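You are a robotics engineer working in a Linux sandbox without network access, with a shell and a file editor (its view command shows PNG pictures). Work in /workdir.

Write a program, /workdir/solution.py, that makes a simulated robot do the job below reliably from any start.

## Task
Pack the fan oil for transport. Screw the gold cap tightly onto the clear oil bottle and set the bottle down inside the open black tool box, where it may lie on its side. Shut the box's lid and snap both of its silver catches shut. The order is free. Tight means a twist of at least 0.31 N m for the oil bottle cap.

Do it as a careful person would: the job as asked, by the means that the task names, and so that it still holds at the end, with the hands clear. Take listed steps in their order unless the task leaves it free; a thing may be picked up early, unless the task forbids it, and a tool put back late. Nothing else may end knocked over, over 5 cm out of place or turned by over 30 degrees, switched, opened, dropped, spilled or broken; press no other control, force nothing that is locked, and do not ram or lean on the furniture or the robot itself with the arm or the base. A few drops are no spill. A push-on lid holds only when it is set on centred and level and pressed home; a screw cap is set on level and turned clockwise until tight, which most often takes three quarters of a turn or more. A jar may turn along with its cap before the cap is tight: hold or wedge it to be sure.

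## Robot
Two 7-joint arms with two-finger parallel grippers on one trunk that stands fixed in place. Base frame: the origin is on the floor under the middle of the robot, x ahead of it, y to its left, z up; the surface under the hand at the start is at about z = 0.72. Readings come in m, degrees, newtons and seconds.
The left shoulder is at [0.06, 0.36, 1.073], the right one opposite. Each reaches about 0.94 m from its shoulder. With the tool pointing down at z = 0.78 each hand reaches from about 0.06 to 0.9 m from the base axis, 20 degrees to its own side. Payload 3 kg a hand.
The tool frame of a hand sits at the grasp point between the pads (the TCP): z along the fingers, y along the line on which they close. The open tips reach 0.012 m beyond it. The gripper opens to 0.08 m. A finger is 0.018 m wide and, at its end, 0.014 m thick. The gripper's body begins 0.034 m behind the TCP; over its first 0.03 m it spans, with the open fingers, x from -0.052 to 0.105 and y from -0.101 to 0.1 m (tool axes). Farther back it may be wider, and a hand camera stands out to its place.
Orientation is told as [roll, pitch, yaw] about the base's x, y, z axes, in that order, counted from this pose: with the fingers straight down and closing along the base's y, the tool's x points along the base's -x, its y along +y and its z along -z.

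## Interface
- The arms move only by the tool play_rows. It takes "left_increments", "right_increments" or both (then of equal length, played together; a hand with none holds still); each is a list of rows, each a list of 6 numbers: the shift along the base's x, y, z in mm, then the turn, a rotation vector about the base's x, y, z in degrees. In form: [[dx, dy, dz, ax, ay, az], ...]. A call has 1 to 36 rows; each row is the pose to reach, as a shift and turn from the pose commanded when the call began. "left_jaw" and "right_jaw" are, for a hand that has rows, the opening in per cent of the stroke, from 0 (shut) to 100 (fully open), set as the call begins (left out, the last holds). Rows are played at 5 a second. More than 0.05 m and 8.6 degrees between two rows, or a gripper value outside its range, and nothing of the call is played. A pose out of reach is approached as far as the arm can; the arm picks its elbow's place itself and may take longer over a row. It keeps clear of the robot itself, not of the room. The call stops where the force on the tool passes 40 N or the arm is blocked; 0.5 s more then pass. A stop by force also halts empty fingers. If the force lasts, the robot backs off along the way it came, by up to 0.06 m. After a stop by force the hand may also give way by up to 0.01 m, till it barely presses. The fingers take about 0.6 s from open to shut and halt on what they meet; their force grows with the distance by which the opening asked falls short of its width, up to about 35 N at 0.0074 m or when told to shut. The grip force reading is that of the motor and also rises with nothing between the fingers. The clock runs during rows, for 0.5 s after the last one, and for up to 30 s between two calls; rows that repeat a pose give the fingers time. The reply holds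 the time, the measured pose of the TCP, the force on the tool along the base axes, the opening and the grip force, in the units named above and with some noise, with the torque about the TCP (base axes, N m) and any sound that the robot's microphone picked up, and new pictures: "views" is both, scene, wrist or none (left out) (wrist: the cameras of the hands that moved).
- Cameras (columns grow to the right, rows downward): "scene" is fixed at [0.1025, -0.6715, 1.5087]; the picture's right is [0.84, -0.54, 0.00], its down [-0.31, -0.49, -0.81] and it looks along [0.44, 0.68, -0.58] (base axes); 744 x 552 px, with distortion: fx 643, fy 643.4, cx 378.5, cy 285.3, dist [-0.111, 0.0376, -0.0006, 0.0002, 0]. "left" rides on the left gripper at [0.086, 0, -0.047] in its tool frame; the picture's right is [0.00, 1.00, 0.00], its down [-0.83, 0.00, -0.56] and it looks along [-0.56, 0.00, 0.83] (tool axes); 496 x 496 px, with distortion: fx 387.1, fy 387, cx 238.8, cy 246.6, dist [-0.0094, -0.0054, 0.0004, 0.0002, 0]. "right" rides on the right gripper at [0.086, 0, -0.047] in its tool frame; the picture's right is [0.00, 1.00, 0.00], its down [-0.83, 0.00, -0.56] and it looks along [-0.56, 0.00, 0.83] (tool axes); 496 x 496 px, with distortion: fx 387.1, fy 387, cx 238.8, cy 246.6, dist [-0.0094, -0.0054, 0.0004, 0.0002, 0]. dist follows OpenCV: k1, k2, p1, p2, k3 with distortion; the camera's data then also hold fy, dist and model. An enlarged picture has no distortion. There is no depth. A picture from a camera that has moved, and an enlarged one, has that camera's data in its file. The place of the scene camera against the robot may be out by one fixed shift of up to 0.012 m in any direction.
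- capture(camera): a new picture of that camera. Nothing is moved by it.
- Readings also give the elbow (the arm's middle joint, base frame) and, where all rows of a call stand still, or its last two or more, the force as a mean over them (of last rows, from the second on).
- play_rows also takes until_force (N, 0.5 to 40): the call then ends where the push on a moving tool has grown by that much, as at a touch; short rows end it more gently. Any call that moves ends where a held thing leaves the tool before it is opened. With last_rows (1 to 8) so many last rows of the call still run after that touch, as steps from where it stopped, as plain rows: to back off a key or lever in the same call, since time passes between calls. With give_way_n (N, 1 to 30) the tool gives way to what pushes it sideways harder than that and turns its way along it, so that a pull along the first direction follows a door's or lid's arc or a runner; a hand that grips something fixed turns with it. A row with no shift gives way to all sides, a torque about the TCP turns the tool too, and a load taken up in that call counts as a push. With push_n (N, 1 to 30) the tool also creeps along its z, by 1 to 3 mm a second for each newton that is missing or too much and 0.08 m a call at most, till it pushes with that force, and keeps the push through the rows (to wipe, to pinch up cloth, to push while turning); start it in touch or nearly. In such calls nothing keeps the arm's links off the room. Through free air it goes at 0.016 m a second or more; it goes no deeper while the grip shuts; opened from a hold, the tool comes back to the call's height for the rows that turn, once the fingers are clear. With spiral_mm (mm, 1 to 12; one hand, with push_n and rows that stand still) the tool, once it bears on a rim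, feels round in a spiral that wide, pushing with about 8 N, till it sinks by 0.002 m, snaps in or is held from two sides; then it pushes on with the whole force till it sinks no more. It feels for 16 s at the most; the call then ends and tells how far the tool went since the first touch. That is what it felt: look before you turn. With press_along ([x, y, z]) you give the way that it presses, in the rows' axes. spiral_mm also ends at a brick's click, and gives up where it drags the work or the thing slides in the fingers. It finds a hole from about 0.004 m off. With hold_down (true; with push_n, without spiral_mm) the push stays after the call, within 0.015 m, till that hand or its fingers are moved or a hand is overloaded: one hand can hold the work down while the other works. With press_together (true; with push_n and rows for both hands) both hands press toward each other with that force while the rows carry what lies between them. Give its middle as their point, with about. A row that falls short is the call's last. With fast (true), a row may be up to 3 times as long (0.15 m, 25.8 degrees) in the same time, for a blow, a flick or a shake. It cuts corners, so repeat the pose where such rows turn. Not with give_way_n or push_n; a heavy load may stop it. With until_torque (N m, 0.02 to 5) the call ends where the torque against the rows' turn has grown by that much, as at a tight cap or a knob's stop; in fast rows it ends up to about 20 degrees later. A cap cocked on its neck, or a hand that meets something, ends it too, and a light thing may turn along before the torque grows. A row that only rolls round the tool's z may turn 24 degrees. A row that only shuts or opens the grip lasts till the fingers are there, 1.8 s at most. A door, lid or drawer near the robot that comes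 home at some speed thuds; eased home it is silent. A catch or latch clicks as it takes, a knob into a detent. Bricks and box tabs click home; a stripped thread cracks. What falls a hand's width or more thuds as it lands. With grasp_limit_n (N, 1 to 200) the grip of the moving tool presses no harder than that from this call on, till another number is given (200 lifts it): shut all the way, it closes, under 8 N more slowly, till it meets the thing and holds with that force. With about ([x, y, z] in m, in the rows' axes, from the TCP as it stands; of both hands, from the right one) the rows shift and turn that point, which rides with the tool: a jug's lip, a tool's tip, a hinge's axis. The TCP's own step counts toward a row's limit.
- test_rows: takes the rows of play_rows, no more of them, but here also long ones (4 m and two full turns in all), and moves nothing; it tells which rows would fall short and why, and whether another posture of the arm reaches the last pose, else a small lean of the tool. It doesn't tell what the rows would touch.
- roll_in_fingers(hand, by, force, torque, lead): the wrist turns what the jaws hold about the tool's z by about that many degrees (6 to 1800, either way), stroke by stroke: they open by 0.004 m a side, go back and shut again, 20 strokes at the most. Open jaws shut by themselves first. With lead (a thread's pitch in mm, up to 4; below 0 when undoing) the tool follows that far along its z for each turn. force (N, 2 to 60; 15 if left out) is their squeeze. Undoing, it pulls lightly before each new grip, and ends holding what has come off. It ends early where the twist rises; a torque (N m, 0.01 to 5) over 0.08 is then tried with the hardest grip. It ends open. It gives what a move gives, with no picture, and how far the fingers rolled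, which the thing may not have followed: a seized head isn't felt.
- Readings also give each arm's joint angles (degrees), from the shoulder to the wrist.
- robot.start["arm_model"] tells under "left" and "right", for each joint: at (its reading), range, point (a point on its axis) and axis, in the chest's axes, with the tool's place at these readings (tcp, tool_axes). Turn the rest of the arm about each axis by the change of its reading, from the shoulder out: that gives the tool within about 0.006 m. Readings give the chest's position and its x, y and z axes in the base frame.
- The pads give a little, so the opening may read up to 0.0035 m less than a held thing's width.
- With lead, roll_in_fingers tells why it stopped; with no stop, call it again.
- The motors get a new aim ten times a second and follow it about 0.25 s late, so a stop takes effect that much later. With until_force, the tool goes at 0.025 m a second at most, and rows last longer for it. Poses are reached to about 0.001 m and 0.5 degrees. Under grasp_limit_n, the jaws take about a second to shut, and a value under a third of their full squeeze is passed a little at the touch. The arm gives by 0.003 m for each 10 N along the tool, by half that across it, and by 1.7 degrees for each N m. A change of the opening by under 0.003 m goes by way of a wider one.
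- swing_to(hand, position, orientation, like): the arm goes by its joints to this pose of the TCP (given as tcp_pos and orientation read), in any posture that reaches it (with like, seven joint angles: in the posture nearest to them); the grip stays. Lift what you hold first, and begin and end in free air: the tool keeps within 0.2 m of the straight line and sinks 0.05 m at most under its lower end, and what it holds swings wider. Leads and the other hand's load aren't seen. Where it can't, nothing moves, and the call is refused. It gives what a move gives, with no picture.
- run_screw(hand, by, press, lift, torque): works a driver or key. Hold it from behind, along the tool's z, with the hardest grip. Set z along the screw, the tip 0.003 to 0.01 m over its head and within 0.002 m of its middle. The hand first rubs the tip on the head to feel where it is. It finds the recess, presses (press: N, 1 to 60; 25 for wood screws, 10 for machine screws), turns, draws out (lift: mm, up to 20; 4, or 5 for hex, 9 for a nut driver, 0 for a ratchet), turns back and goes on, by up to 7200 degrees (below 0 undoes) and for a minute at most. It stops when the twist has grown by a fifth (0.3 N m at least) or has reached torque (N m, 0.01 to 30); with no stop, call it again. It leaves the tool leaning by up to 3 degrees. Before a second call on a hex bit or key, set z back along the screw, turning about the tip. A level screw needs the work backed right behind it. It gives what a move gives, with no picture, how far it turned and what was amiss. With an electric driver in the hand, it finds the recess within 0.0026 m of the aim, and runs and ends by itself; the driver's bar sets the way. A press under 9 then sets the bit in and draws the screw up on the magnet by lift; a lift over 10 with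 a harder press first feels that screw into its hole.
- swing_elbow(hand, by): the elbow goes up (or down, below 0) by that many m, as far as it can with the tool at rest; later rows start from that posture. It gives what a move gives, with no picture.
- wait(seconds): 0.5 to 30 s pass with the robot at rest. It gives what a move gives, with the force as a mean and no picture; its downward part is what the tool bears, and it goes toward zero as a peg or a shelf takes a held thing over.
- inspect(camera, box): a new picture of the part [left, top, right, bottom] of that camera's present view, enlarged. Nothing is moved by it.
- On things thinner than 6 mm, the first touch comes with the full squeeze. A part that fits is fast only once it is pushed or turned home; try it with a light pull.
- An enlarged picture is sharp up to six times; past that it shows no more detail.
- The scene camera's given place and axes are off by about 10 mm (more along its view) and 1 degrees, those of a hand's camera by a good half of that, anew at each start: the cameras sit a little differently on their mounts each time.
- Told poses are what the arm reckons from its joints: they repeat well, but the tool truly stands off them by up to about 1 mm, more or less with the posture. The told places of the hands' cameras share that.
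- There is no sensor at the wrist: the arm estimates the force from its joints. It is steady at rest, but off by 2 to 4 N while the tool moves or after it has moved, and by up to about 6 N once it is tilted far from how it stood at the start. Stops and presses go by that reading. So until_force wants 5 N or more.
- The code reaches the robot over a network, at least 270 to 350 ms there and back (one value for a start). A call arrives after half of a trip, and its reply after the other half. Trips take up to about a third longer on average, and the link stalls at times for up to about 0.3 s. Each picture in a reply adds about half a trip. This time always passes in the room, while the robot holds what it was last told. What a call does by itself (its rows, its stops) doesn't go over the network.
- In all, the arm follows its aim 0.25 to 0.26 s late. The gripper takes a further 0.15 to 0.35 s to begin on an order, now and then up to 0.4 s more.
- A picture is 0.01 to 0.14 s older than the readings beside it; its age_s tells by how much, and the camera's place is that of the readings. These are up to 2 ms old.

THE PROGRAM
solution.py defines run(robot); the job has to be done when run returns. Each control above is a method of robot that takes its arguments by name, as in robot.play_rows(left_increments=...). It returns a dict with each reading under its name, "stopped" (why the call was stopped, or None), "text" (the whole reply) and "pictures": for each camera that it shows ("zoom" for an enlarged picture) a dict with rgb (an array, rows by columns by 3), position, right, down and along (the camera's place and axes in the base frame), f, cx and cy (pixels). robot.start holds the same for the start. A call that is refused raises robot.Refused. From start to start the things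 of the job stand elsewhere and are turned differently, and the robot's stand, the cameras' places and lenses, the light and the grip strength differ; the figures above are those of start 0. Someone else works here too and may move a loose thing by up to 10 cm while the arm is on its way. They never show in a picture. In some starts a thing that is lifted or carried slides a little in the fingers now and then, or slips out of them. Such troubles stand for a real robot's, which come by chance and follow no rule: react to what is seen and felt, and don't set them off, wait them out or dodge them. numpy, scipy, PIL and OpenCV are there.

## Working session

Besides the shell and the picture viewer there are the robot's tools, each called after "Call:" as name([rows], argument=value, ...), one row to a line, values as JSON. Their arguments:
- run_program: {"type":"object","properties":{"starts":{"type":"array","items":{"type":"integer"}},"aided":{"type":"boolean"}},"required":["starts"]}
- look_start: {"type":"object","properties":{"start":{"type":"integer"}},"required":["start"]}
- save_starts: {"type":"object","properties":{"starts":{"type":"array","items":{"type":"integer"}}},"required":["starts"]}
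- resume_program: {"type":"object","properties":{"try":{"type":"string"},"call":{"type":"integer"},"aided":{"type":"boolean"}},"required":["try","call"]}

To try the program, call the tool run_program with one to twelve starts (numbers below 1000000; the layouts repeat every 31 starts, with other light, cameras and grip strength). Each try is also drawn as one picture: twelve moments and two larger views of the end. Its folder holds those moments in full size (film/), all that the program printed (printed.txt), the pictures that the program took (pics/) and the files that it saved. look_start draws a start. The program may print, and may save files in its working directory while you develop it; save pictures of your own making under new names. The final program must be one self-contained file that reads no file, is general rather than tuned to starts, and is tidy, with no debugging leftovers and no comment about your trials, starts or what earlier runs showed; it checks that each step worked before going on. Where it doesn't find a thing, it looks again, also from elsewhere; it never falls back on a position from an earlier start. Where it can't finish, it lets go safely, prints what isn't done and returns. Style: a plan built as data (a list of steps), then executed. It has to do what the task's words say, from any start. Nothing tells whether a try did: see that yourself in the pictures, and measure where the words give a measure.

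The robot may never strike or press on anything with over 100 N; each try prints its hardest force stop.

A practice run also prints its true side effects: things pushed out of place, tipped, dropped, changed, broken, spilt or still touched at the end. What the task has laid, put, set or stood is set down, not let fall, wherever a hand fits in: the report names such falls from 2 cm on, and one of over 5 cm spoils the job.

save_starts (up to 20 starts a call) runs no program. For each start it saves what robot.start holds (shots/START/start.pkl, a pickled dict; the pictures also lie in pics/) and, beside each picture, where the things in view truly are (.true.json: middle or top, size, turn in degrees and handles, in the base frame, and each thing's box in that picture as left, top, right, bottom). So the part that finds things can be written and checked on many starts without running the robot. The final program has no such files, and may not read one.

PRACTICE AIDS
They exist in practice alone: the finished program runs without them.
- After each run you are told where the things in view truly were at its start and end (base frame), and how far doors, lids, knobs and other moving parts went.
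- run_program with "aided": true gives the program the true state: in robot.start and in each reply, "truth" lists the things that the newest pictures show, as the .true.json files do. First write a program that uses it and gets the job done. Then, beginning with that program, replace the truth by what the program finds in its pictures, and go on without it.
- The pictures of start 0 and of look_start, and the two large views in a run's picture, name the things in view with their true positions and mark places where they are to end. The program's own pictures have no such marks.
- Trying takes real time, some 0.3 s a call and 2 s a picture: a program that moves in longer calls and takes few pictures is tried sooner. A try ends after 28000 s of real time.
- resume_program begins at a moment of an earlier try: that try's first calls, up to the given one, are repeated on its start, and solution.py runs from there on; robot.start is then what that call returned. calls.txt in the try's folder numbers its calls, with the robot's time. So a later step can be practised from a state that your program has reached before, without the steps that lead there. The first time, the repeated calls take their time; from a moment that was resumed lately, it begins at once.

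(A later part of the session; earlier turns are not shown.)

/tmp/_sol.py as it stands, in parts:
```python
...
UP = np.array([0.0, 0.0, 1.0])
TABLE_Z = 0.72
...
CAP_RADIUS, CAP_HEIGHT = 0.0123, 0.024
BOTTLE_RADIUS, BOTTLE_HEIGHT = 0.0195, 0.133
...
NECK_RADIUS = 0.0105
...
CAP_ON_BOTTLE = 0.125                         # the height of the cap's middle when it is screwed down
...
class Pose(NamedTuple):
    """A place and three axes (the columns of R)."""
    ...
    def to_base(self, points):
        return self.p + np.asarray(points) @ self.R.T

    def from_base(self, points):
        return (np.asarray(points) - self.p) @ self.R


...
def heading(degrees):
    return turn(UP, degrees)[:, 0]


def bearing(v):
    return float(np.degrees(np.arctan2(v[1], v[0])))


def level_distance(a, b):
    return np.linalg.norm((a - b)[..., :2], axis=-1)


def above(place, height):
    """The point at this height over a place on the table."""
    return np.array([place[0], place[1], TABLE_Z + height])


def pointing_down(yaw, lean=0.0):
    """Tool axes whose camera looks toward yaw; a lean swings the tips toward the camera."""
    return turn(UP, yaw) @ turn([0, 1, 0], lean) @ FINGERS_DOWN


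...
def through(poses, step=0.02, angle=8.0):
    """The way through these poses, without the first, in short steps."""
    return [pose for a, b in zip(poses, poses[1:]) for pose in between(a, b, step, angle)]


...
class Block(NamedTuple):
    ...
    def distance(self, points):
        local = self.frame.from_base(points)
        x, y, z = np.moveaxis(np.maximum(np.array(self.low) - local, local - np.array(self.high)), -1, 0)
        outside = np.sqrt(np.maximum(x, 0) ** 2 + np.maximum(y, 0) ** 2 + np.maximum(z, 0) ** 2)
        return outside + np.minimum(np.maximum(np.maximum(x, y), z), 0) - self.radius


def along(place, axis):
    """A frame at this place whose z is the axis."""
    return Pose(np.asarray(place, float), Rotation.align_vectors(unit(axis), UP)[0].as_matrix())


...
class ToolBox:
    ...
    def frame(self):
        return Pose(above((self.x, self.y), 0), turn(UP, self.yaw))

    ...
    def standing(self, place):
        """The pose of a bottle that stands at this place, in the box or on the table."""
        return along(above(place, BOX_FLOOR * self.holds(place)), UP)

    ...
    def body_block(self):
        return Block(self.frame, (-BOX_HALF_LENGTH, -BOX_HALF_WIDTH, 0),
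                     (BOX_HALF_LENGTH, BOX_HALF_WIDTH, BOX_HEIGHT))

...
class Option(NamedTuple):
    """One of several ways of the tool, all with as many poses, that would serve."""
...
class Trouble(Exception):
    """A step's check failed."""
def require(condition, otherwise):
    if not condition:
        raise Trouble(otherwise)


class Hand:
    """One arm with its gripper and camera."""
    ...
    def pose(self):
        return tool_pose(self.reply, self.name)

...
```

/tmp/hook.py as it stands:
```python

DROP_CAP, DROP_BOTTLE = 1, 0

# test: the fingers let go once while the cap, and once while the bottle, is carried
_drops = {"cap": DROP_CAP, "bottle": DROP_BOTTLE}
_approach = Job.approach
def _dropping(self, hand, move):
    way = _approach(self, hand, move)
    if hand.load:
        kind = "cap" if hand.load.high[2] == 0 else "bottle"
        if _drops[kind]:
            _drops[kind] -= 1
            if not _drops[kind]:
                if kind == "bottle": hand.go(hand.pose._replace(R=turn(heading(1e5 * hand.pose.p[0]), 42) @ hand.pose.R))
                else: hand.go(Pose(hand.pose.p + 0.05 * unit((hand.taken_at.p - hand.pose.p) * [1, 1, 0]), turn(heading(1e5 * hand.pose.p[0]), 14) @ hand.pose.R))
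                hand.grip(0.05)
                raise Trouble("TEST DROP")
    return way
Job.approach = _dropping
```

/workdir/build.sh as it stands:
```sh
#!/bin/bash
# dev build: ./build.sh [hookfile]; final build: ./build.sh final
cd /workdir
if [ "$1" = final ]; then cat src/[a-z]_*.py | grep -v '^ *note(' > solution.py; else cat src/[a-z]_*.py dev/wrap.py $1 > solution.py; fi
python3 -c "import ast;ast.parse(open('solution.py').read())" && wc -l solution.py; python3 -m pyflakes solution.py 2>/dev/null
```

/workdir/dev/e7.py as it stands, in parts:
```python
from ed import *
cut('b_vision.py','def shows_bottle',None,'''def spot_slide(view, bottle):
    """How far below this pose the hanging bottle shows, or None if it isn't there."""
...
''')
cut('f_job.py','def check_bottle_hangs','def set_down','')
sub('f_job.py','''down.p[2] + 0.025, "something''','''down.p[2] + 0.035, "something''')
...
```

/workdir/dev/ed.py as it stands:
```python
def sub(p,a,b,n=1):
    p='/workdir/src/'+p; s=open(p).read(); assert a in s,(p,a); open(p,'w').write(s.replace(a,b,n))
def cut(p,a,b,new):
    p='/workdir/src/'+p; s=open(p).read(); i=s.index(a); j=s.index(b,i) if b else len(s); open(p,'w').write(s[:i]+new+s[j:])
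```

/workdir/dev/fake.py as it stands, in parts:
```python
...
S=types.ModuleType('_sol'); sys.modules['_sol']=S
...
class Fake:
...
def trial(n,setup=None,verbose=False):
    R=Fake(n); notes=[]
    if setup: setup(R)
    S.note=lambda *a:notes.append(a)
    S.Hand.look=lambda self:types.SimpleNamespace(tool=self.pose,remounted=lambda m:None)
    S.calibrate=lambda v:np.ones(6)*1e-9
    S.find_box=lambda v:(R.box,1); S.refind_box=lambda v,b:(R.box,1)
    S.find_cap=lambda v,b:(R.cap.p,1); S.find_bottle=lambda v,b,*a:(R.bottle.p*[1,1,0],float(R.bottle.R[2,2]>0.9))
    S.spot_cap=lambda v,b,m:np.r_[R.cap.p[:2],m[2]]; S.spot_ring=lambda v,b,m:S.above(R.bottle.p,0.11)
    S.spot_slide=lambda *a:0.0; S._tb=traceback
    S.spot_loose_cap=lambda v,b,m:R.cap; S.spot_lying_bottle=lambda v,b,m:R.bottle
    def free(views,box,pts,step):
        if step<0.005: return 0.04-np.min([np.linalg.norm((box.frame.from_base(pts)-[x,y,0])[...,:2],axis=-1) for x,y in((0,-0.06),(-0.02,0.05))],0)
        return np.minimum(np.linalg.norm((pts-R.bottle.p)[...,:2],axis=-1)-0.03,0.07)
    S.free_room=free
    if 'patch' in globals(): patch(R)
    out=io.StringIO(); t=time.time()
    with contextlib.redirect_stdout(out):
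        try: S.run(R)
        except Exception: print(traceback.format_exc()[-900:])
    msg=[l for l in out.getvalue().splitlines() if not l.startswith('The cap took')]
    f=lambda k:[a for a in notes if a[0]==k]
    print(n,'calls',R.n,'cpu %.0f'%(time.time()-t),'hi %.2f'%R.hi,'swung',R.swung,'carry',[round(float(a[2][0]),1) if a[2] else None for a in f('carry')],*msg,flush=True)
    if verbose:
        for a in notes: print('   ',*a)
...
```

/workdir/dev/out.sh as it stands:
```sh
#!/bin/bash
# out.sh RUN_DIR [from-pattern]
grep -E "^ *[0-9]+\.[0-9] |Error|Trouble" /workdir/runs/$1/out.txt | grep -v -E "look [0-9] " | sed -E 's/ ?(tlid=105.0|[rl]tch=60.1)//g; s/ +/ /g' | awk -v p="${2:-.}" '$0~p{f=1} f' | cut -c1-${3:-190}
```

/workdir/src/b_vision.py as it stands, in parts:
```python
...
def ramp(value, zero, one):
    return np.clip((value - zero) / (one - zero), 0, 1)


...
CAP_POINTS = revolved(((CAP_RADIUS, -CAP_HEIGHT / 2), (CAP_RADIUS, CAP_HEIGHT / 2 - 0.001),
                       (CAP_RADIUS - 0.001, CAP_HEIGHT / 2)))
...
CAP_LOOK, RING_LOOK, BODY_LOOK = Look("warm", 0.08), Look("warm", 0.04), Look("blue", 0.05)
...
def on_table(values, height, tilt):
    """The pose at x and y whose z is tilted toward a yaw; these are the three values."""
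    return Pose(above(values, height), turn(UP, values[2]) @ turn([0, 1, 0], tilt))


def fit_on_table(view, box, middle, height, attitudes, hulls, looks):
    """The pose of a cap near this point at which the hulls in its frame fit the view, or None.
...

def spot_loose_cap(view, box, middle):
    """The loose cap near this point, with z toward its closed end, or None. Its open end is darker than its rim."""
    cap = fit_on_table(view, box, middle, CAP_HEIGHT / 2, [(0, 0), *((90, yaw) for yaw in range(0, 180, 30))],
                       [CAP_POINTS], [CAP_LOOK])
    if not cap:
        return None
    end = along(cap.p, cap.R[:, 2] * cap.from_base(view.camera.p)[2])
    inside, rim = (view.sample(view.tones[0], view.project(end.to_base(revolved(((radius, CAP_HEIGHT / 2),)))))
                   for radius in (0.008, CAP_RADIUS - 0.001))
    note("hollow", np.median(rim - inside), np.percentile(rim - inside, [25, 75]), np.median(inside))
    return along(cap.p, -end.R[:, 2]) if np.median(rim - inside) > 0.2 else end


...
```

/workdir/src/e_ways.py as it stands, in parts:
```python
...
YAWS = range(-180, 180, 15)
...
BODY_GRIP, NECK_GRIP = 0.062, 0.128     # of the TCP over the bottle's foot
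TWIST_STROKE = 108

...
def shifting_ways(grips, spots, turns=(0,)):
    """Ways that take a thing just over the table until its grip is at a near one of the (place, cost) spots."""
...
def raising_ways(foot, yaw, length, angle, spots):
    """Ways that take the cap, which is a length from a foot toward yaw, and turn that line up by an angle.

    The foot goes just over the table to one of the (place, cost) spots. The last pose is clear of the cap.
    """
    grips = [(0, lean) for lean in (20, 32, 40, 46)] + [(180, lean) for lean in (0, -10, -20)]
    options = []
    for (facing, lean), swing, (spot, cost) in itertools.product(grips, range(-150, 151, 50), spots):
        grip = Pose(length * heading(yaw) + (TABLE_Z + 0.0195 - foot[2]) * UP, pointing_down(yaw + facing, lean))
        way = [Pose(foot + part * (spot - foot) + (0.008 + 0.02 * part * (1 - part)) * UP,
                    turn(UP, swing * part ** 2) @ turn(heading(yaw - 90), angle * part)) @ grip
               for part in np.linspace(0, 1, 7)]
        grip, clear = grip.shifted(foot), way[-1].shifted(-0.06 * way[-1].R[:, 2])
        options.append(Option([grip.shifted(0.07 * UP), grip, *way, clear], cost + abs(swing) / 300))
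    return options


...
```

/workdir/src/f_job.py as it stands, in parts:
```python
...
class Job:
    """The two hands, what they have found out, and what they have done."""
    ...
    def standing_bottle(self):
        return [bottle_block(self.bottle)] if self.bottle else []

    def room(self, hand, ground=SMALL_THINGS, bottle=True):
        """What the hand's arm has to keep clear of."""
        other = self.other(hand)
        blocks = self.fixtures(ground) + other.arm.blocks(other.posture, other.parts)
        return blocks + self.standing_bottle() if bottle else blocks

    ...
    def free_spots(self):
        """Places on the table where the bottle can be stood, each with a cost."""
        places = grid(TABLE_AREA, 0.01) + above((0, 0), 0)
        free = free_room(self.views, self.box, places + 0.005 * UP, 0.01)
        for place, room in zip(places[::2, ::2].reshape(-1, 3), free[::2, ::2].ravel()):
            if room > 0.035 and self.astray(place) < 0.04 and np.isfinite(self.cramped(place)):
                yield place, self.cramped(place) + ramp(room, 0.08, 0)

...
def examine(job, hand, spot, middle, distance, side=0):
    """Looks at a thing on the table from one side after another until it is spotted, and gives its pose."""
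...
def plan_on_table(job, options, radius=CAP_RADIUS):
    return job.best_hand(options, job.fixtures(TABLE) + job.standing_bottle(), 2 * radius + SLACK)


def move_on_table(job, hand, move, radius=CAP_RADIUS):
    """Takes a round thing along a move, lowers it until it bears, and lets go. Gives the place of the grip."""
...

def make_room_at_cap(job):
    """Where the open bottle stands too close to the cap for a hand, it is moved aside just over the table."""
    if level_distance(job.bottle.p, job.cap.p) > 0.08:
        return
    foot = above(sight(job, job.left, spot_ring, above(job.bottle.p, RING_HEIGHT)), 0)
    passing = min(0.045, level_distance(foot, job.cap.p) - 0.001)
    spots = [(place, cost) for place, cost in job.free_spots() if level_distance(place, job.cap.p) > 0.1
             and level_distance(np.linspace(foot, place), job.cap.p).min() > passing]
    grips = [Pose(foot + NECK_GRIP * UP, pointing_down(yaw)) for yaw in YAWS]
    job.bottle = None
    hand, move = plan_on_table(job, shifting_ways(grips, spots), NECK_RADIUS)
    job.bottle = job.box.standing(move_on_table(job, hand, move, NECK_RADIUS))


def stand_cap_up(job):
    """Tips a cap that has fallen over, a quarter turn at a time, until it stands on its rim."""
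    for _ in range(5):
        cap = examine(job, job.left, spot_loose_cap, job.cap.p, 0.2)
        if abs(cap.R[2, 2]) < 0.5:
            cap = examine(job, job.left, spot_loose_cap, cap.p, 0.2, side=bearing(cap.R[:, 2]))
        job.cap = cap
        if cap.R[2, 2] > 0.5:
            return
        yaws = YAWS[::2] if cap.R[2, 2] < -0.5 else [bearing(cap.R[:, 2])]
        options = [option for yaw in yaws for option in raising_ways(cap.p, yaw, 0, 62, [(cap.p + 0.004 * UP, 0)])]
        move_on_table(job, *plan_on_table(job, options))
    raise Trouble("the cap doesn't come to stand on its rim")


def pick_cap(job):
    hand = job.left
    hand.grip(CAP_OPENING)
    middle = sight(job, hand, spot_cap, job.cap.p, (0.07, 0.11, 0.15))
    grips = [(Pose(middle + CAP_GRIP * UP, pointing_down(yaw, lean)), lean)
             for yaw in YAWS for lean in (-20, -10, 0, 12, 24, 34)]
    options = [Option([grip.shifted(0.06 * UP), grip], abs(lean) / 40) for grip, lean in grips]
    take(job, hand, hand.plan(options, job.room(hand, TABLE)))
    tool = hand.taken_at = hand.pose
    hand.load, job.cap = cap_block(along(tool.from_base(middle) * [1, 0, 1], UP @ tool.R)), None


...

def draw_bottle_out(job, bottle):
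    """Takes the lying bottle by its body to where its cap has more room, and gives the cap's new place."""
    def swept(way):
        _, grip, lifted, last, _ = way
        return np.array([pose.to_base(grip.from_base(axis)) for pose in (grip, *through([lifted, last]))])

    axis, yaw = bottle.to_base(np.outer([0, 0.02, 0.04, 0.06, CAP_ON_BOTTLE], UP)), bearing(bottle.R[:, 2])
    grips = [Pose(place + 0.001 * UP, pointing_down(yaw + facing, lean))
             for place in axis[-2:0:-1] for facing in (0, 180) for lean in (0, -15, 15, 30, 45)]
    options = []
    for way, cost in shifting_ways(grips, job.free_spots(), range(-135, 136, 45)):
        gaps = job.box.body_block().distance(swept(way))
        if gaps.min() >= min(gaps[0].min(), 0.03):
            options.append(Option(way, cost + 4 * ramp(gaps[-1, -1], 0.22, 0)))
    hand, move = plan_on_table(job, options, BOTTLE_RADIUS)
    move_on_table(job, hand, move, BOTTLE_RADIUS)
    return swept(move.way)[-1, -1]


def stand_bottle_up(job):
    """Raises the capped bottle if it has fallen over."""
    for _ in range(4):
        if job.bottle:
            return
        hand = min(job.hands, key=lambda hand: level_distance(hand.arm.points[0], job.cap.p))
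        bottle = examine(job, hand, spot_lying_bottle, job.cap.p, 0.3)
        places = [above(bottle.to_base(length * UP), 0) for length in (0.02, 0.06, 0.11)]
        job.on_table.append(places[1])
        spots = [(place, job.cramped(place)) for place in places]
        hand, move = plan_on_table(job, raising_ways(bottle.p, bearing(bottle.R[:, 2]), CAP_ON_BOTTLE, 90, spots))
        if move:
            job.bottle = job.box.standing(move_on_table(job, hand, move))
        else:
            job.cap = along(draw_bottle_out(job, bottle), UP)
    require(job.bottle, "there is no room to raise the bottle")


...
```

```bash
cd /workdir/dev && for s in 1551 1554 1562 1564; do echo == $s; ./out.sh 028_start$s "TEST DROP" | awk '/that the cap stands/{f=1} /STEP free the|STEP screw/{f=0} f' | grep -v -E "posture off| fit |seat|! [0-9]+ row|carr|STEP" | sed -E 's/bottle\[[^]]*\]y[-0-9.]+t[0-9]+ //' | cut -c1-150 | head -42; done
```

```text
== 1551
 161.6 look 23 call 85 l [ 0.5469 -0.0608 0.8507] 0.0739 le cap[0.579, -0.059, 0.732]y-154.0t90 
 161.6 on table [ 0.5782 -0.0587 0.732 ] [-0.4106 0.9118 0. ] 1 0.8864
 161.6 hollow 0.1796 [0.0562 0.5582] -0.326
 165.2 look 24 call 87 l [ 0.5676 -0.0358 0.8511] 0.0739 le cap[0.579, -0.059, 0.732]y-154.0t90 
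 165.2 on table [ 0.5798 -0.0593 0.732 ] [0. 0. 1.] 1 0.9091
 165.2 hollow -0.03159 [-0.1747 0.0004] 0.1951
 170.4 look 25 call 91 l [ 0.5797 -0.059 0.8419] 0.0488 le cap[0.579, -0.059, 0.732]y-154.0t90 
 170.4 spot cap [ 0.5792 -0.0594] 1 0.7917
 174.1 look 26 call 93 l [ 0.5805 -0.0583 0.8424] 0.0488 le cap[0.579, -0.059, 0.732]y-154.0t90 
 174.1 spot cap [ 0.5791 -0.0581] 1 0.4694
 174.1 bias [-0.001 0.0006] [ 0.5782 -0.0588 0.732 ]
 176.2 TROUBLE the left hand can't get there 
 233.0 look 35 call 125 l [ 0.5538 -0.0529 0.8509] 0.0729 le cap[0.579, -0.059, 0.732]y-154.0t90 
 233.0 on table [ 0.578 -0.0588 0.732 ] [-0.4372 0.8994 0. ] 1 0.9783
 233.0 hollow 0.1807 [-0.0084 0.5106] -0.3096
 236.9 look 36 call 127 l [ 0.5662 -0.0356 0.8511] 0.0729 le cap[0.579, -0.059, 0.732]y-154.0t90 
 236.9 on table [ 0.5795 -0.059 0.732 ] [0. 0. 1.] 1 0.9318
 236.9 hollow -0.03425 [-0.1744 -0.0018] 0.175
 242.2 look 37 call 131 l [ 0.5796 -0.0587 0.8423] 0.0488 le cap[0.579, -0.059, 0.732]y-154.0t90 
 242.2 spot cap [ 0.5792 -0.0592] 1 0.7917
 245.9 look 38 call 133 l [ 0.5791 -0.059 0.842 ] 0.0488 le cap[0.579, -0.059, 0.732]y-154.0t90 
 245.9 spot cap [ 0.5756 -0.06 ] 1 0.5102
 245.9 bias [0.0019 0.0025] [ 0.578 -0.0621 0.732 ]
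 247.9 TROUBLE the left hand can't get there 
 309.8 look 49 call 168 l [ 0.5466 -0.0604 0.8505] 0.0729 le cap[0.579, -0.059, 0.732]y-154.0t90 
 309.8 on table [ 0.5781 -0.0589 0.732 ] [-0.4077 0.9131 0. ] 1 0.8864
 309.8 hollow 0.2032 [0.0877 0.4924] -0.3152
 313.0 look 50 call 170 l [ 0.5549 -0.0473 0.8509] 0.0729 le cap[0.579, -0.059, 0.732]y-154.0t90 
 313.0 on table [ 0.5789 -0.0584 0.732 ] [-0.5395 0.842 0. ] 1 0.8478
 313.0 hollow 0.004256 [-0.1108 0.2731] -0.2173
 313.0 hands [None,None]
 315.7 TROUBLE the left hand can't get there 
 379.0 look 61 call 205 l [ 0.5469 -0.0606 0.8507] 0.0729 le cap[0.579, -0.059, 0.732]y-154.0t90 
 379.0 on table [ 0.578 -0.0589 0.732 ] [-0.4264 0.9045 0. ] 1 0.9318
 379.0 hollow 0.1866 [0.0637 0.4626] -0.2978
 382.6 look 62 call 207 l [ 0.5672 -0.0355 0.8512] 0.0729 le cap[0.579, -0.059, 0.732]y-154.0t90 
 382.6 on table [ 0.5797 -0.0594 0.732 ] [0. 0. 1.] 1 0.8864
 382.6 hollow -0.02899 [-0.1803 0.005 ] 0.1779
 387.9 look 63 call 211 l [ 0.5797 -0.0594 0.8422] 0.0488 le cap[0.579, -0.059, 0.732]y-154.0t90 
 387.9 spot cap [ 0.579 -0.0594] 1 0.7917
 391.6 look 64 call 213 l [ 0.5806 -0.0591 0.8425] 0.0488 le cap[0.579, -0.059, 0.732]y-154.0t90 
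 391.6 spot cap [ 0.5757 -0.0605] 1 0.449
== 1554
 149.1 look 23 call 81 l [0.5337 0.2645 0.8511] 0.0737 le cap[0.559, 0.266, 0.732]y-34.0t90 
 149.1 on table [0.5593 0.2651 0.732 ] [0.4757 0.8796 0. ] 0.9989 0.7959
 149.1 hollow 0.3493 [0.1487 0.643 ] -1.312
 152.6 look 24 call 83 l [0.5471 0.2422 0.8511] 0.0737 le cap[0.559, 0.266, 0.732]y-34.0t90 
 152.6 on table [0.56 0.2654 0.732 ] [0. 0. 1.] 0.993 0.8333
 152.6 hollow -0.1039 [-0.1755 -0.0667] 0.3366
 160.9 look 25 call 87 l [0.5593 0.2651 0.8421] 0.0488 le cap[0.559, 0.266, 0.732]y-34.0t90 
 160.9 spot cap [0.5596 0.2645] 1 0.4259
 166.2 look 26 call 89 l [0.5604 0.2653 0.8422] 0.0488 le cap[0.559, 0.266, 0.732]y-34.0t90 
 166.2 spot cap [0.5619 0.2621] 1 0.4815
 166.2 bias [0.0018 0.0004] [0.5602 0.2628 0.732 ]
 180.7 take [-0.0003 0.0003 -0.0002] 0.0235
 188.3 look 27 call 101 l [0.4947 0.1953 0.9001] 0.0235 le cap[0.495, 0.196, 0.895]y-29.0t91 
 188.3 spot ring [0.4965 0.191 ] 0.6211
 193.7 look 28 call 103 l [0.4951 0.1951 0.8998] 0.0232 le cap[0.494, 0.195, 0.895]y101.0t91 
 193.7 spot ring [0.4957 0.1896] 0.5926
 193.7 bias [ 0.0008 -0.0004] [0.4964 0.1901 0.83 ]
 198.6 look 29 call 105 l [0.4963 0.1898 0.8976] 0.0232 le cap[0.495, 0.19, 0.893]y77.0t91 
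 333.9 TROUBLE the cap didn't go over the neck 
 404.3 look 39 call 242 l [0.5282 0.2684 0.8517] 0.0473 le cap[0.554, 0.271, 0.732]y-45.0t90 
 404.3 on table [0.5542 0.2714 0.732 ] [0.7479 0.6639 0. ] 0.9991 0.8
 404.3 hollow 0.4151 [0.1752 0.704 ] -1.213
 407.2 look 40 call 244 l [0.5347 0.2544 0.8508] 0.0473 le cap[0.554, 0.271, 0.732]y-45.0t90 
 407.2 on table [0.5546 0.2706 0.732 ] [0.6267 0.7792 0. ] 1 0.92
 407.2 hollow 0.4486 [0.2168 0.8449] -1.234
 407.2 hands [None,None]
 410.1 TROUBLE the left hand can't get there 
 477.5 look 51 call 279 l [0.5289 0.2715 0.8511] 0.0722 le cap[0.554, 0.271, 0.732]y-45.0t90 
 477.5 on table [0.5535 0.2711 0.732 ] [0.6698 0.7425 0. ] 0.9962 0.94
 477.5 hollow 0.5573 [0.1406 0.9362] -1.343
 480.9 look 52 call 281 l [0.5357 0.2517 0.8508] 0.0722 le cap[0.554, 0.271, 0.732]y-45.0t90 
 480.9 on table [0.5544 0.271 0.732 ] [0. 0. 1.] 0.9999 0.9167
 480.9 hollow -0.1221 [-0.1694 -0.0687] 0.3027
 488.0 look 53 call 285 l [0.5544 0.2713 0.8416] 0.0483 le cap[0.554, 0.271, 0.732]y-45.0t90 
 488.0 spot cap [0.5555 0.2693] 0.9143 0.3396
 488.0 TROUBLE it is no longer there 
 555.2 look 64 call 319 l [0.5285 0.2695 0.8515] 0.0722 le cap[0.554, 0.271, 0.732]y-45.0t90 
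 555.2 on table [0.5539 0.2706 0.732 ] [0.6347 0.7728 0. ] 0.9972 0.7959
 555.2 hollow 0.2601 [0.0657 0.5732] -1.26
 558.0 look 65 call 321 l [0.5311 0.2573 0.8515] 0.0722 le cap[0.554, 0.271, 0.732]y-45.0t90 
 558.0 on table [0.5547 0.2714 0.732 ] [0.7505 0.6608 0. ] 0.9997 0.898
 558.0 hollow 0.6748 [0.1665 1.1216] -1.172
== 1562
 155.1 look 23 call 85 l [0.5882 0.1613 0.8511] 0.0741 le cap[0.615, 0.162, 0.732]y-136.0t180 
 155.1 on table [0.6155 0.1642 0.732 ] [0. 0. 1.] 0.996 0.8409
 155.1 hollow 1.09 [0.7527 1.3429] -1.05
 155.1 hands [1.053,None]
 172.7 take [-0.0001 0.0008 -0.0003] 0.024
 177.3 look 24 call 96 l [0.6208 0.1673 0.7477] 0.024 le cap[0.615, 0.164, 0.746]y-121.0t118 
 191.1 look 25 call 105 l [0.5893 0.1641 0.8515] 0.048 le cap[0.627, 0.171, 0.732]y-61.0t90 
 191.1 on table [0.629 0.1737 0.732 ] [0.8877 0.4604 0. ] 1 0.9545
 191.1 hollow 0.05975 [-0.0361 0.5649] -0.7982
 197.7 look 26 call 108 l [0.6519 0.1857 0.8515] 0.048 le cap[0.627, 0.171, 0.732]y-61.0t90 
 197.7 on table [0.6251 0.1713 0.732 ] [0. 0. 1.] 1 0.8605
 197.7 hollow 0.04162 [-0.0282 0.0877] 0.003505
 204.6 look 27 call 112 l [0.6252 0.1712 0.8018] 0.048 le cap[0.627, 0.171, 0.732]y-61.0t90 
 204.6 spot cap [0.6282 0.1694] 1 0.4068
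 209.8 look 28 call 114 l [0.6245 0.1711 0.802 ] 0.048 le cap[0.627, 0.171, 0.732]y-61.0t90 
 209.8 spot cap [0.6262 0.169 ] 1 0.35
 209.8 TROUBLE it is no longer there 
 265.1 look 37 call 145 l [0.6017 0.1708 0.851 ] 0.072 le cap[0.627, 0.171, 0.732]y-61.0t90 
 265.1 on table [0.6291 0.1733 0.732 ] [0.8743 0.4853 0. ] 1 0.9556
 265.1 hollow 0.05726 [-0.0324 0.2325] -0.7295
 272.1 look 38 call 148 l [0.655 0.1772 0.8511] 0.072 le cap[0.627, 0.171, 0.732]y-61.0t90 
 272.1 on table [0.6254 0.1719 0.732 ] [0.9 0.4358 0. ] 1 0.9333
 272.1 hollow 0.3207 [-0.1846 0.527 ] -0.8606
 272.1 hands [0.9616,None]
 290.0 take [ 0.0001 -0.0001 -0.001 ] 0.024
 294.7 look 39 call 157 l [0.6312 0.1751 0.748 ] 0.024 le cap[0.628, 0.173, 0.743]y8.0t26 
 307.7 look 40 call 166 l [0.5995 0.1713 0.8513] 0.048 le cap[0.638, 0.177, 0.732]y9.0t0 
 307.7 on table [0.6402 0.179 0.732 ] [0. 0. 1.] 1 1
 307.7 hollow -0.017 [-0.0411 0.0371] 0.04007
 314.3 look 41 call 170 l [0.6401 0.1791 0.8021] 0.048 le cap[0.638, 0.177, 0.732]y9.0t0 
 314.3 spot cap [0.6395 0.1772] 1 0.9153
 319.6 look 42 call 172 l [0.64 0.1785 0.8021] 0.048 le cap[0.638, 0.177, 0.732]y9.0t0 
 319.6 spot cap [0.6361 0.179 ] 1 0.9831
 319.6 bias [-0.0021 0.0003] [0.6382 0.1789 0.732 ]
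 332.5 take [-0. -0.0001 0.0002] 0.024
 341.5 look 43 call 183 l [0.455 0.1947 0.9 ] 0.024 le cap[0.455, 0.194, 0.894]y54.0t1 
 341.5 spot ring [0.4551 0.1947] 0.8966
 346.9 look 44 call 185 l [0.4551 0.1952 0.8998] 0.024 le cap[0.455, 0.195, 0.894]y-176.0t1 
 346.9 spot ring [0.4557 0.1957] 0.8542
 346.9 bias [-0.0006 0.0001] [0.4552 0.1953 0.83 ]
 351.9 look 45 call 187 l [0.4551 0.1951 0.8982] 0.024 le cap[0.455, 0.195, 0.893]y174.0t1 
== 1564
 151.9 look 23 call 83 l [0.4969 0.3676 0.8508] 0.0739 le cap[0.525, 0.371, 0.732]y-161.0t90 
 151.9 on table [0.5252 0.3692 0.732 ] [-0.2858 0.9583 0. ] 1 0.9091
 151.9 hollow 0.1439 [0.0682 0.2849] -0.7354
 156.0 look 24 call 85 l [0.5236 0.3432 0.8509] 0.0739 le cap[0.525, 0.371, 0.732]y-161.0t90 
 156.0 on table [0.5265 0.371 0.732 ] [-0.3466 0.938 0. ] 0.9911 0.9333
 156.0 hollow 0.06823 [-0.0789 0.4474] -0.607
 156.0 hands [0.8495,None]
 174.7 take [0.0002 0.0002 0.0006] 0.0237
 179.5 look 25 call 98 l [0.524 0.3766 0.7471] 0.0237 le cap[0.526, 0.373, 0.745]y-59.0t28 
 191.9 look 26 call 106 l [0.5007 0.3711 0.8509] 0.0477 le cap[0.523, 0.384, 0.732]y-60.0t0 
 191.9 on table [0.5236 0.3826 0.732 ] [0. 0. 1.] 1 0.9773
 191.9 hollow -0.01371 [-0.0531 0.003 ] 0.05219
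 197.9 look 27 call 110 l [0.5236 0.3825 0.802 ] 0.0486 le cap[0.523, 0.384, 0.732]y-60.0t0 
 197.9 spot cap [0.5238 0.3828] 1 0.6441
 203.4 look 28 call 112 l [0.5239 0.3824 0.8016] 0.0486 le cap[0.523, 0.384, 0.732]y-60.0t0 
 203.4 spot cap [0.5239 0.3832] 0.9965 0.9153
 203.4 bias [-0.0001 -0.0002] [0.5237 0.383 0.732 ]
 217.4 take [ 0.0001 0.0002 -0.0002] 0.024
 226.2 look 29 call 124 l [0.545 0.1847 0.8998] 0.024 le cap[0.545, 0.185, 0.895]y-120.0t1 
 226.2 spot ring [0.5429 0.1828] 0.6993
 231.5 look 30 call 126 l [0.5448 0.1848 0.8995] 0.024 le cap[0.545, 0.185, 0.894]y109.0t1 
 231.5 spot ring [0.5434 0.1844] 0.6479
 231.5 bias [ 0.0009 -0.0003] [0.5435 0.1835 0.83 ]
 236.8 look 31 call 128 l [0.5435 0.1838 0.898 ] 0.024 le cap[0.543, 0.184, 0.893]y59.0t0 
```

```bash
cd /workdir/dev && cat t_capatt.py; for d in ../runs/02[678]*; do awk '/that the cap stands/{f=1} /STEP pick up the cap/{exit} f' $d/out.txt | awk '/ fit /{ if ($3==0) u=$NF; else if ($NF>l) l=$NF } /hollow/{h=$3} END{printf "%s/%s/%s  ", u, l, h}'; done
```

```text
from looks import *
import glob,os
N=[]; S.note=lambda *a:N.append(a)
def ribs(v,p):
    patch=v.sample(v.tones[0],v.project(S.grid(S.around(p,0.005),0.0004)+S.above((0,0),0.024)))
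    gx,gy=np.gradient(patch); z=np.mean((gx+1j*gy-np.mean(gx+1j*gy))**2)
    return np.sqrt(abs(z)),(np.degrees(np.angle(z))/2+90)%180
rows=[]
for d in sorted(sum([glob.glob(f'/workdir/runs/{p}*') for p in sys.argv[1:]],[])):
    a=looks(os.path.basename(d)); box=true_box(a)
    for i,v in enumerate(a):
        if v.step.startswith(('tips','pick up the cap','see that the cap')) and v.width>0.04:
            t=v.T['oil bottle cap']; N.clear(); c=S.spot_loose_cap(v,box,np.array(t['centre']))
            f=[n for n in N if n[0]=='  fit']; up=max([n[4] for n in f if n[1]==0]+[0]); ly=max([n[4] for n in f if n[1]==90]+[0]); h=[n for n in N if n[0]=='hollow']
            r=ribs(v,c.p)
            if t['tilt']>5 or up-ly<0.12 or r[0]>0.006: print(os.path.basename(d),i,f"t{t['tilt']}>{np.degrees(np.arccos(c.R[2,2])):.0f}"+(f"y{S.bearing(c.R[:,2]):.0f}" if abs(c.R[2,2])<.5 else '')+f" {up:.2f}/{ly:.2f} h{h[0][1]:.2f} ribs %.4f %.0f"%r)
            rows.append((t['tilt'],r[0]))
print(np.percentile([r[1] for r in rows if r[0]<5],[50,90,100]))
1/0.6809/-0.02546  0.9556/0.7447/-0.002023  0.9375/0.76/-0.04077  1/0.7755/-0.01709  0.9574/0.7347/-0.03782  0.9574/0.8367/-0.009714  0.9556/0.8085/-0.0149  0.8511/0.7143/-0.01428  0.9167/0.72/-0.01189  0.9783/0.6875/-0.01852  1/0.7609/-0.0234  1/0.7917/0.001057  0.8864/0.7391/-0.01155  0.875/0.64/-0.02423  0.9773/0.8/-0.009977  0.8605/0.7111/-0.02677  
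```

```bash
cd /workdir/dev && cat > e8.py <<'EOF'
from ed import *
sub('b_vision.py','''def spot_loose_cap(view, box, middle):
    """The loose cap near this point, with z toward its closed end, or None. Its open end is darker than its rim."""
    cap = fit_on_table(view, box, middle, CAP_HEIGHT / 2, [(0, 0), *((90, yaw) for yaw in range(0, 180, 30))],
                       [CAP_POINTS], [CAP_LOOK])
''','''def spot_loose_cap(view, box, middle, lying=False):
    """The loose cap near this point, with z toward its closed end, or None. Its open end is darker than its rim."""
    attitudes = [(90, yaw) for yaw in range(0, 180, 30)] + ([] if lying else [(0, 0)])
    cap = fit_on_table(view, box, middle, CAP_HEIGHT / 2, attitudes, [CAP_POINTS], [CAP_LOOK])
''')
cut('f_job.py','def draw_bottle_out','def stand_bottle_up','')
sub('f_job.py','def make_room_at_cap(job):','''def draw_out(job, thing, length, holds, radius):
    """Takes a lying thing to where the cap, a length along its axis, has more room. Gives the cap's new place.

    The holds are the lengths at which it may be taken.
    """
    def swept(way):
        _, grip, lifted, last, _ = way
        axis = grip.from_base(thing.to_base(np.linspace(0 * UP, length * UP, 5)))
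        return np.array([pose.to_base(axis) for pose in (grip, *through([lifted, last]))])

    grips = [Pose(above(thing.to_base(hold * UP), LOW_GRIP), pointing_down(bearing(thing.R[:, 2]) + facing, lean))
             for hold in holds for facing in (0, 180) for lean in (0, -15, 15, 30, 45)]
    options = []
    for way, cost in shifting_ways(grips, job.free_spots(), range(-135, 136, 45)):
        gaps = np.min([block.distance(swept(way)) for block in (job.box.body_block(), *job.standing_bottle())], axis=0)
        if gaps.min() >= min(gaps[0].min(), 0.03):
            options.append(Option(way, cost + 4 * ramp(gaps[-1, -1], 0.22, 0)))
    hand, move = plan_on_table(job, options, radius)
    move_on_table(job, hand, move, radius)
    return swept(move.way)[-1, -1]


def make_room_at_cap(job):''')
sub('f_job.py','''    """Where the open bottle stands too close to the cap for a hand, it is moved aside just over the table."""
    if level_distance(job.bottle.p, job.cap.p) > 0.08:
        return
''','''    """Where the open bottle stands too close to the cap for a hand, it is moved aside just over the table."""
    if level_distance(job.bottle.p, job.cap.p) > job.elbow_room:
        return
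''')
sub('f_job.py','''    spots = [(place, cost) for place, cost in job.free_spots() if level_distance(place, job.cap.p) > 0.1
             and''','''    spots = [(place, cost) for place, cost in job.free_spots()
             if level_distance(place, job.cap.p) > job.elbow_room + 0.02
             and''')
cut('f_job.py','def stand_cap_up','def pick_cap','''def stand_cap_up(job):
    """Tips a cap that has fallen over, a quarter turn at a time, until it stands on its rim.

    Along its axis a lying cap has the outline of an upright one, so it is looked at from two sides.
    """
    for _ in range(6):
        cap = min((examine(job, job.left, spot_loose_cap, job.cap.p, 0.2, side) for side in (-35, 35)),
                  key=lambda cap: abs(cap.R[2, 2]))
        lying = abs(cap.R[2, 2]) < 0.5
        if lying:
            cap = examine(job, job.left, partial(spot_loose_cap, lying=True), cap.p, 0.2, bearing(cap.R[:, 2]))
        job.cap = cap
        if cap.R[2, 2] > 0.5:
            return
        yaws = [bearing(cap.R[:, 2])] if lying else YAWS[::2]
        options = [option for yaw in yaws for option in raising_ways(cap.p, yaw, 0, 62, [(cap.p + 0.004 * UP, 0)])]
        hand, move = plan_on_table(job, options)
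        if move:
            move_on_table(job, hand, move)
        elif not make_room_at_cap(job, 0.16):
            job.cap = along(draw_out(job, cap, 0, [0], CAP_RADIUS), UP)
    raise Trouble("the cap doesn't come to stand on its rim")


''')
sub('f_job.py','''def make_room_at_cap(job):
    """Where the open bottle stands too close to the cap for a hand, it is moved aside just over the table."""
    if level_distance(job.bottle.p, job.cap.p) > job.elbow_room:
        return
''','''def make_room_at_cap(job, room=0.08):
    """Moves the open bottle aside, just over the table, if it stands this close to the cap. Tells whether it did."""
    if level_distance(job.bottle.p, job.cap.p) > room:
        return False
''')
sub('f_job.py','''    spots = [(place, cost) for place, cost in job.free_spots()
             if level_distance(place, job.cap.p) > job.elbow_room + 0.02
''','''    spots = [(place, cost) for place, cost in job.free_spots() if level_distance(place, job.cap.p) > room + 0.02
''')
sub('f_job.py','''    job.bottle = job.box.standing(move_on_table(job, hand, move, NECK_RADIUS))
''','''    job.bottle = job.box.standing(move_on_table(job, hand, move, NECK_RADIUS))
    return True
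''')
sub('f_job.py','along(draw_bottle_out(job, bottle), UP)','along(draw_out(job, bottle, CAP_ON_BOTTLE, (0.06, 0.04, 0.02), BOTTLE_RADIUS), UP)')
sub('e_ways.py','(TABLE_Z + 0.0195 - foot[2])','(TABLE_Z + LOW_GRIP - foot[2])')
sub('e_ways.py','TWIST_STROKE = 108','LOW_GRIP = 0.0195           # of the TCP over the table, on a thing that lies there\nTWIST_STROKE = 108')
EOF
python3 e8.py; sed -i 's/S.spot_loose_cap=lambda v,b,m:R.cap/S.spot_loose_cap=lambda v,b,m,lying=0:R.cap/' fake.py
cat > t_capdrop.py <<'EOF'
from fake import *
rng=np.random.default_rng(int(sys.argv[1]))
S.note=lambda *a:None
for n in map(int,sys.argv[2:]):
    R=Fake(n); out=[]
    while len(out)<3:
        job=S.Job(R); job.box=R.box; job.bottle=R.bottle; job.on_table=[R.bottle.p,R.cap.p,*R.box.frame.to_base([[x, y, 0] for x in (-0.18, 0.18) for y in (-0.09, 0.09)])]
        t=rng.random(); c=S.above(t*R.bottle.p+(1-t)*R.cap.p+np.r_[rng.normal(0,0.06,2),0],0.012); a=S.heading(rng.uniform(-180,180)) if rng.random()<0.8 else S.UP
        if R.box.body_block().distance(c)<0.013 or S.level_distance(c,R.bottle.p)<0.033: continue
        job.on_table.append(c)
        C=[S.along(c,a)]; log=[]; job.cap=S.along(c,S.UP); B=[R.bottle.p]
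        S.examine=lambda *a:C[0]; S.sight=lambda j,h,s,m,*a:m
        S.free_room=lambda v,b,p,s:np.minimum(np.minimum(S.level_distance(p,R.bottle.p)-0.03,S.level_distance(p,c)-0.015),0.07)
        def mot(job,hand,move,radius=0):
            S.require(move,'no'+str(radius)); g,l=move.way[1],move.way[-2]
            if radius==S.NECK_RADIUS: log.append('room%.1f'%move.cost); return l.p
            z=l.R@g.R.T@C[0].R[:,2]
            C[0]=S.along(S.above(l.to_base(g.from_base(C[0].p)),0.012),z*([0,0,1] if abs(z[2])>0.7 else [1,1,0])); log.append(('draw' if radius else 'up')+'%.1f'%move.cost); return l.p
        S.move_on_table=mot
        def take(job,hand,move,radius=0): S.require(move,'nopick')
        S.take=take; S.Hand.grip=lambda *a:None
        try: S.make_room_at_cap(job); S.stand_cap_up(job); job.left.reply=dict(job.left.reply,left_width=S.CAP_OPENING); S.pick_cap(job)
        except S.Trouble as e: log.append('XXX '+str(e))
        out.append(('d%.2f/%.2f '%(R.box.body_block().distance(c),S.level_distance(c,R.bottle.p)) if len(log)>1 or 'XXX' in str(log) else '')+' '.join(log))
    print(n,' | '.join(out),flush=True)
EOF
(python3 t_capdrop.py 1 $(seq 0 15) > /tmp/a.txt 2>&1 & python3 t_capdrop.py 2 $(seq 16 30) > /tmp/b.txt 2>&1; wait; cat /tmp/a.txt /tmp/b.txt)
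```

```text
0 room0.8 | d0.23/0.11 room2.3 up0.6 | d0.27/0.07 XXX no0.0105
1 up0.8 | up0.7 | d0.21/0.11 room0.7 up0.6
2 up1.2 | d0.20/0.12 room1.2 up0.6 | d0.19/0.11 room1.6 up0.8
3 d0.19/0.05 room1.1 room0.7 up0.7 | d0.19/0.06 room0.7 room0.5 up1.1 | 
4 d0.10/0.07 room0.9 room1.1 XXX no0.0123 | d0.14/0.06 room0.8 up2.2 | d0.14/0.09 room1.6 up1.8
5 d0.33/0.08 room1.0 up0.7 | room0.7 | d0.34/0.06 room0.7 room0.5 up0.7
6 d0.28/0.06 room0.7 room0.9 up0.6 | d0.19/0.07 room0.7 XXX no0.0105 | d0.30/0.05 room0.7 up0.7
7 up0.8 | up1.2 | up0.6
8 d0.26/0.11 room3.3 up0.5 | d0.38/0.06 room0.7 room0.6 up0.7 | d0.32/0.07 room1.5 up0.9
9 d0.19/0.08 room1.2 room2.0 up0.8 |  | up0.8
10 up0.7 | d0.11/0.05 room1.1 room0.9 draw3.3 up1.6 | d0.08/0.04 XXX no0.0105
11 d0.34/0.06 room0.7 up1.1 |  | up0.7
12 up0.9 | d0.13/0.15 room2.3 up1.5 | up0.9
13 d0.31/0.12 room0.9 up0.7 | d0.35/0.10 room0.7 up0.9 | room1.0
14 d0.24/0.08 room1.5 up0.8 | d0.26/0.08 room0.7 room0.8 up0.7 | d0.24/0.08 room0.9 up0.7
15 room1.1 | up0.9 | 
16 up1.4 | d0.29/0.08 XXX no0.0105 | d0.30/0.11 room2.0 up0.7
17 up1.3 | up0.8 | 
18  | up0.8 | up1.0
19 d0.34/0.06 room0.7 up0.9 | d0.32/0.09 room0.8 up0.7 | d0.32/0.07 room0.7 room0.6 up0.7
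20  | d0.44/0.04 room0.7 up2.3 | up0.7
21 d0.27/0.05 room0.7 room1.1 up0.7 | d0.33/0.08 room0.7 up1.0 | d0.26/0.07 room0.7 up0.5
22 up0.7 | up0.7 | d0.07/0.04 room0.7 room0.4 XXX no0.0123
23 d0.26/0.11 room0.7 up0.9 |  | room1.4
24 room0.7 | d0.17/0.06 room0.7 room0.9 up1.4 | up0.7
25 up0.7 | up0.6 | d0.07/0.08 room2.5 XXX no0.0123
26 d0.08/0.12 XXX nopick | up0.5 | d0.13/0.04 room1.7 up0.8
27 d0.26/0.12 room0.7 up0.7 | up0.8 | d0.29/0.09 room1.5 up1.1
28 up0.6 | up1.1 | up0.6
29 d0.20/0.10 room0.7 up0.6 |  | up0.7
30 d0.34/0.14 room0.7 up1.0 | up0.7 | up0.7
```

```bash
cd /workdir && ./build.sh /tmp/hook.py; tail -22 solution.py | head -4
```

```text
1885 solution.py
        _tb.print_exc(file=_state["out"]); print("FAILED in", _state["step"], repr(e))
    note("END cpu", _time.process_time())
    _pickle.dump(_log, open("looks.pkl", "wb"))
```

Call:
run_program(starts=[1551,1554,1559], aided=true)

```text
start 1551: the program ran to its end; ended at 445 s after 236 calls; force stops 0; side effects: oil bottle was dropped, not set down; oil bottle was let fall 69 cm into its place; picture: runs/029_start1551/film.png
truly, at the start (base frame, m): oil bottle middle [0.512, 0.01, 0.786], turned 0.0 degrees; tool box top [0.636, -0.328, 0.724], turned -58.0 degrees; tool box lid middle [0.784, -0.236, 0.938], turned to 105.0 degrees (shut 0.0, open 105.0); right tool box catch middle [0.586, -0.491, 0.828], turned to 60.1 degrees (shut 0.0, open 100.0); left tool box catch middle [0.468, -0.3, 0.828], turned to 60.1 degrees (shut 0.0, open 100.0)
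truly, at the end (base frame, m): oil bottle middle [0.458, -0.129, 0.066], turned 0.0 degrees; tool box top [0.636, -0.328, 0.724], turned -58.0 degrees; tool box lid middle [0.784, -0.236, 0.938], turned to 105.0 degrees (shut 0.0, open 105.0); right tool box catch middle [0.586, -0.491, 0.828], turned to 60.1 degrees (shut 0.0, open 100.0); left tool box catch middle [0.468, -0.3, 0.828], turned to 60.1 degrees (shut 0.0, open 100.0)
truly, parts that move: tool box lid turns from 0 (shut) to 105 (open) degrees: 105 at the start, 105 to 105 on the way, 105 at the end; right tool box catch turns from 0 (shut) to 100 (open) degrees: 60.1 at the start, 60.1 to 60.1 on the way, 60.1 at the end; left tool box catch turns from 0 (shut) to 100 (open) degrees: 60.1 at the start, 60.1 to 60.1 on the way, 60.1 at the end; left table drawer slides from 0 (shut) to 300 (open) mm: 0 at the start, 0 to 0 on the way, 0 at the end; rim ring clip turns from 0 (shut) to 80 (open) degrees: 80 at the start, 80 to 80 on the way, 80 at the end; right table drawer slides from 0 (shut) to 300 (open) mm: 0 at the start, 0 to 0 on the way, 0 at the end
Couldn't set the cap on the bottle: TEST DROP
Couldn't see that the cap stands on its rim: it didn't come along
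Couldn't find the things: the bottle isn't seen
Couldn't find the things: the bottle isn't seen
Couldn't find the things: the bottle isn't seen
Couldn't find the things: the bottle isn't seen
Not achieved: the cap is tight; the bottle is in the box; the lid is shut; the left catch is shut; the right catch is shut

start 1554: the program ran to its end; ended at 455 s after 241 calls; force stops 0; side effects: none; picture: runs/029_start1554/film.png
truly, at the start (base frame, m): oil bottle middle [0.496, 0.191, 0.786], turned 169.0 degrees; tool box top [0.558, -0.098, 0.724], turned 103.0 degrees; tool box lid middle [0.388, -0.139, 0.938], turned to 105.0 degrees (shut 0.0, open 105.0); right tool box catch middle [0.656, 0.041, 0.828], turned to 60.1 degrees (shut 0.0, open 100.0); left tool box catch middle [0.709, -0.177, 0.828], turned to 60.1 degrees (shut 0.0, open 100.0)
truly, at the end (base frame, m): oil bottle middle [0.538, 0.27, 0.786], turned 169.0 degrees; tool box top [0.558, -0.098, 0.724], turned 103.0 degrees; tool box lid middle [0.388, -0.139, 0.938], turned to 105.0 degrees (shut 0.0, open 105.0); right tool box catch middle [0.656, 0.041, 0.828], turned to 60.1 degrees (shut 0.0, open 100.0); left tool box catch middle [0.709, -0.177, 0.828], turned to 60.1 degrees (shut 0.0, open 100.0)
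truly, parts that move: tool box lid turns from 0 (shut) to 105 (open) degrees: 105 at the start, 105 to 105 on the way, 105 at the end; right tool box catch turns from 0 (shut) to 100 (open) degrees: 60.1 at the start, 60.1 to 60.1 on the way, 60.1 at the end; left tool box catch turns from 0 (shut) to 100 (open) degrees: 60.1 at the start, 60.1 to 60.1 on the way, 60.1 at the end; left table drawer slides from 0 (shut) to 300 (open) mm: 0 at the start, 0 to 0 on the way, 0 at the end; rim ring clip turns from 0 (shut) to 80 (open) degrees: 80 at the start, 80 to 80 on the way, 80 at the end
Couldn't set the cap on the bottle: TEST DROP
Couldn't see that the cap stands on its rim: the left hand can't get there
Couldn't see that the cap stands on its rim: the left hand can't get there
Couldn't see that the cap stands on its rim: the left hand can't get there
Couldn't see that the cap stands on its rim: the left hand can't get there
Not achieved: the cap is tight; the bottle is in the box; the lid is shut; the left catch is shut; the right catch is shut

start 1559: the program ran to its end; ended at 719 s after 372 calls; force stops 0; side effects: none; picture: runs/029_start1559/film.png
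truly, at the start (base frame, m): oil bottle middle [0.626, 0.224, 0.786], turned -38.0 degrees; tool box top [0.653, -0.195, 0.724], turned -66.0 degrees; tool box lid middle [0.813, -0.125, 0.938], turned to 105.0 degrees (shut 0.0, open 105.0); right tool box catch middle [0.581, -0.349, 0.828], turned to 60.1 degrees (shut 0.0, open 100.0); left tool box catch middle [0.491, -0.144, 0.828], turned to 60.1 degrees (shut 0.0, open 100.0)
truly, at the end (base frame, m): tool box lid middle [0.651, -0.195, 0.887], turned to -0.0 degrees (shut 0.0, open 105.0); right tool box catch middle [0.594, -0.343, 0.843], turned to 0.1 degrees (shut 0.0, open 100.0); left tool box catch middle [0.504, -0.138, 0.843], turned to 0.0 degrees (shut 0.0, open 100.0)
truly, parts that move: tool box lid turns from 0 (shut) to 105 (open) degrees: 105 at the start, -0 to 105 on the way, -0 at the end; right tool box catch turns from 0 (shut) to 100 (open) degrees: 60.1 at the start, 0.1 to 60.3 on the way, 0.1 at the end; left tool box catch turns from 0 (shut) to 100 (open) degrees: 60.1 at the start, 0 to 60.3 on the way, 0 at the end; left table drawer slides from 0 (shut) to 300 (open) mm: 0 at the start, 0 to 0 on the way, 0 at the end; rim ring clip turns from 0 (shut) to 80 (open) degrees: 80 at the start, 80 to 80 on the way, 80 at the end; right table drawer slides from 0 (shut) to 300 (open) mm: 0 at the start, 0 to 0 on the way, 0 at the end
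Couldn't set the cap on the bottle: TEST DROP
The cap took a twist of 0.50 N m.
The oil is packed.
```

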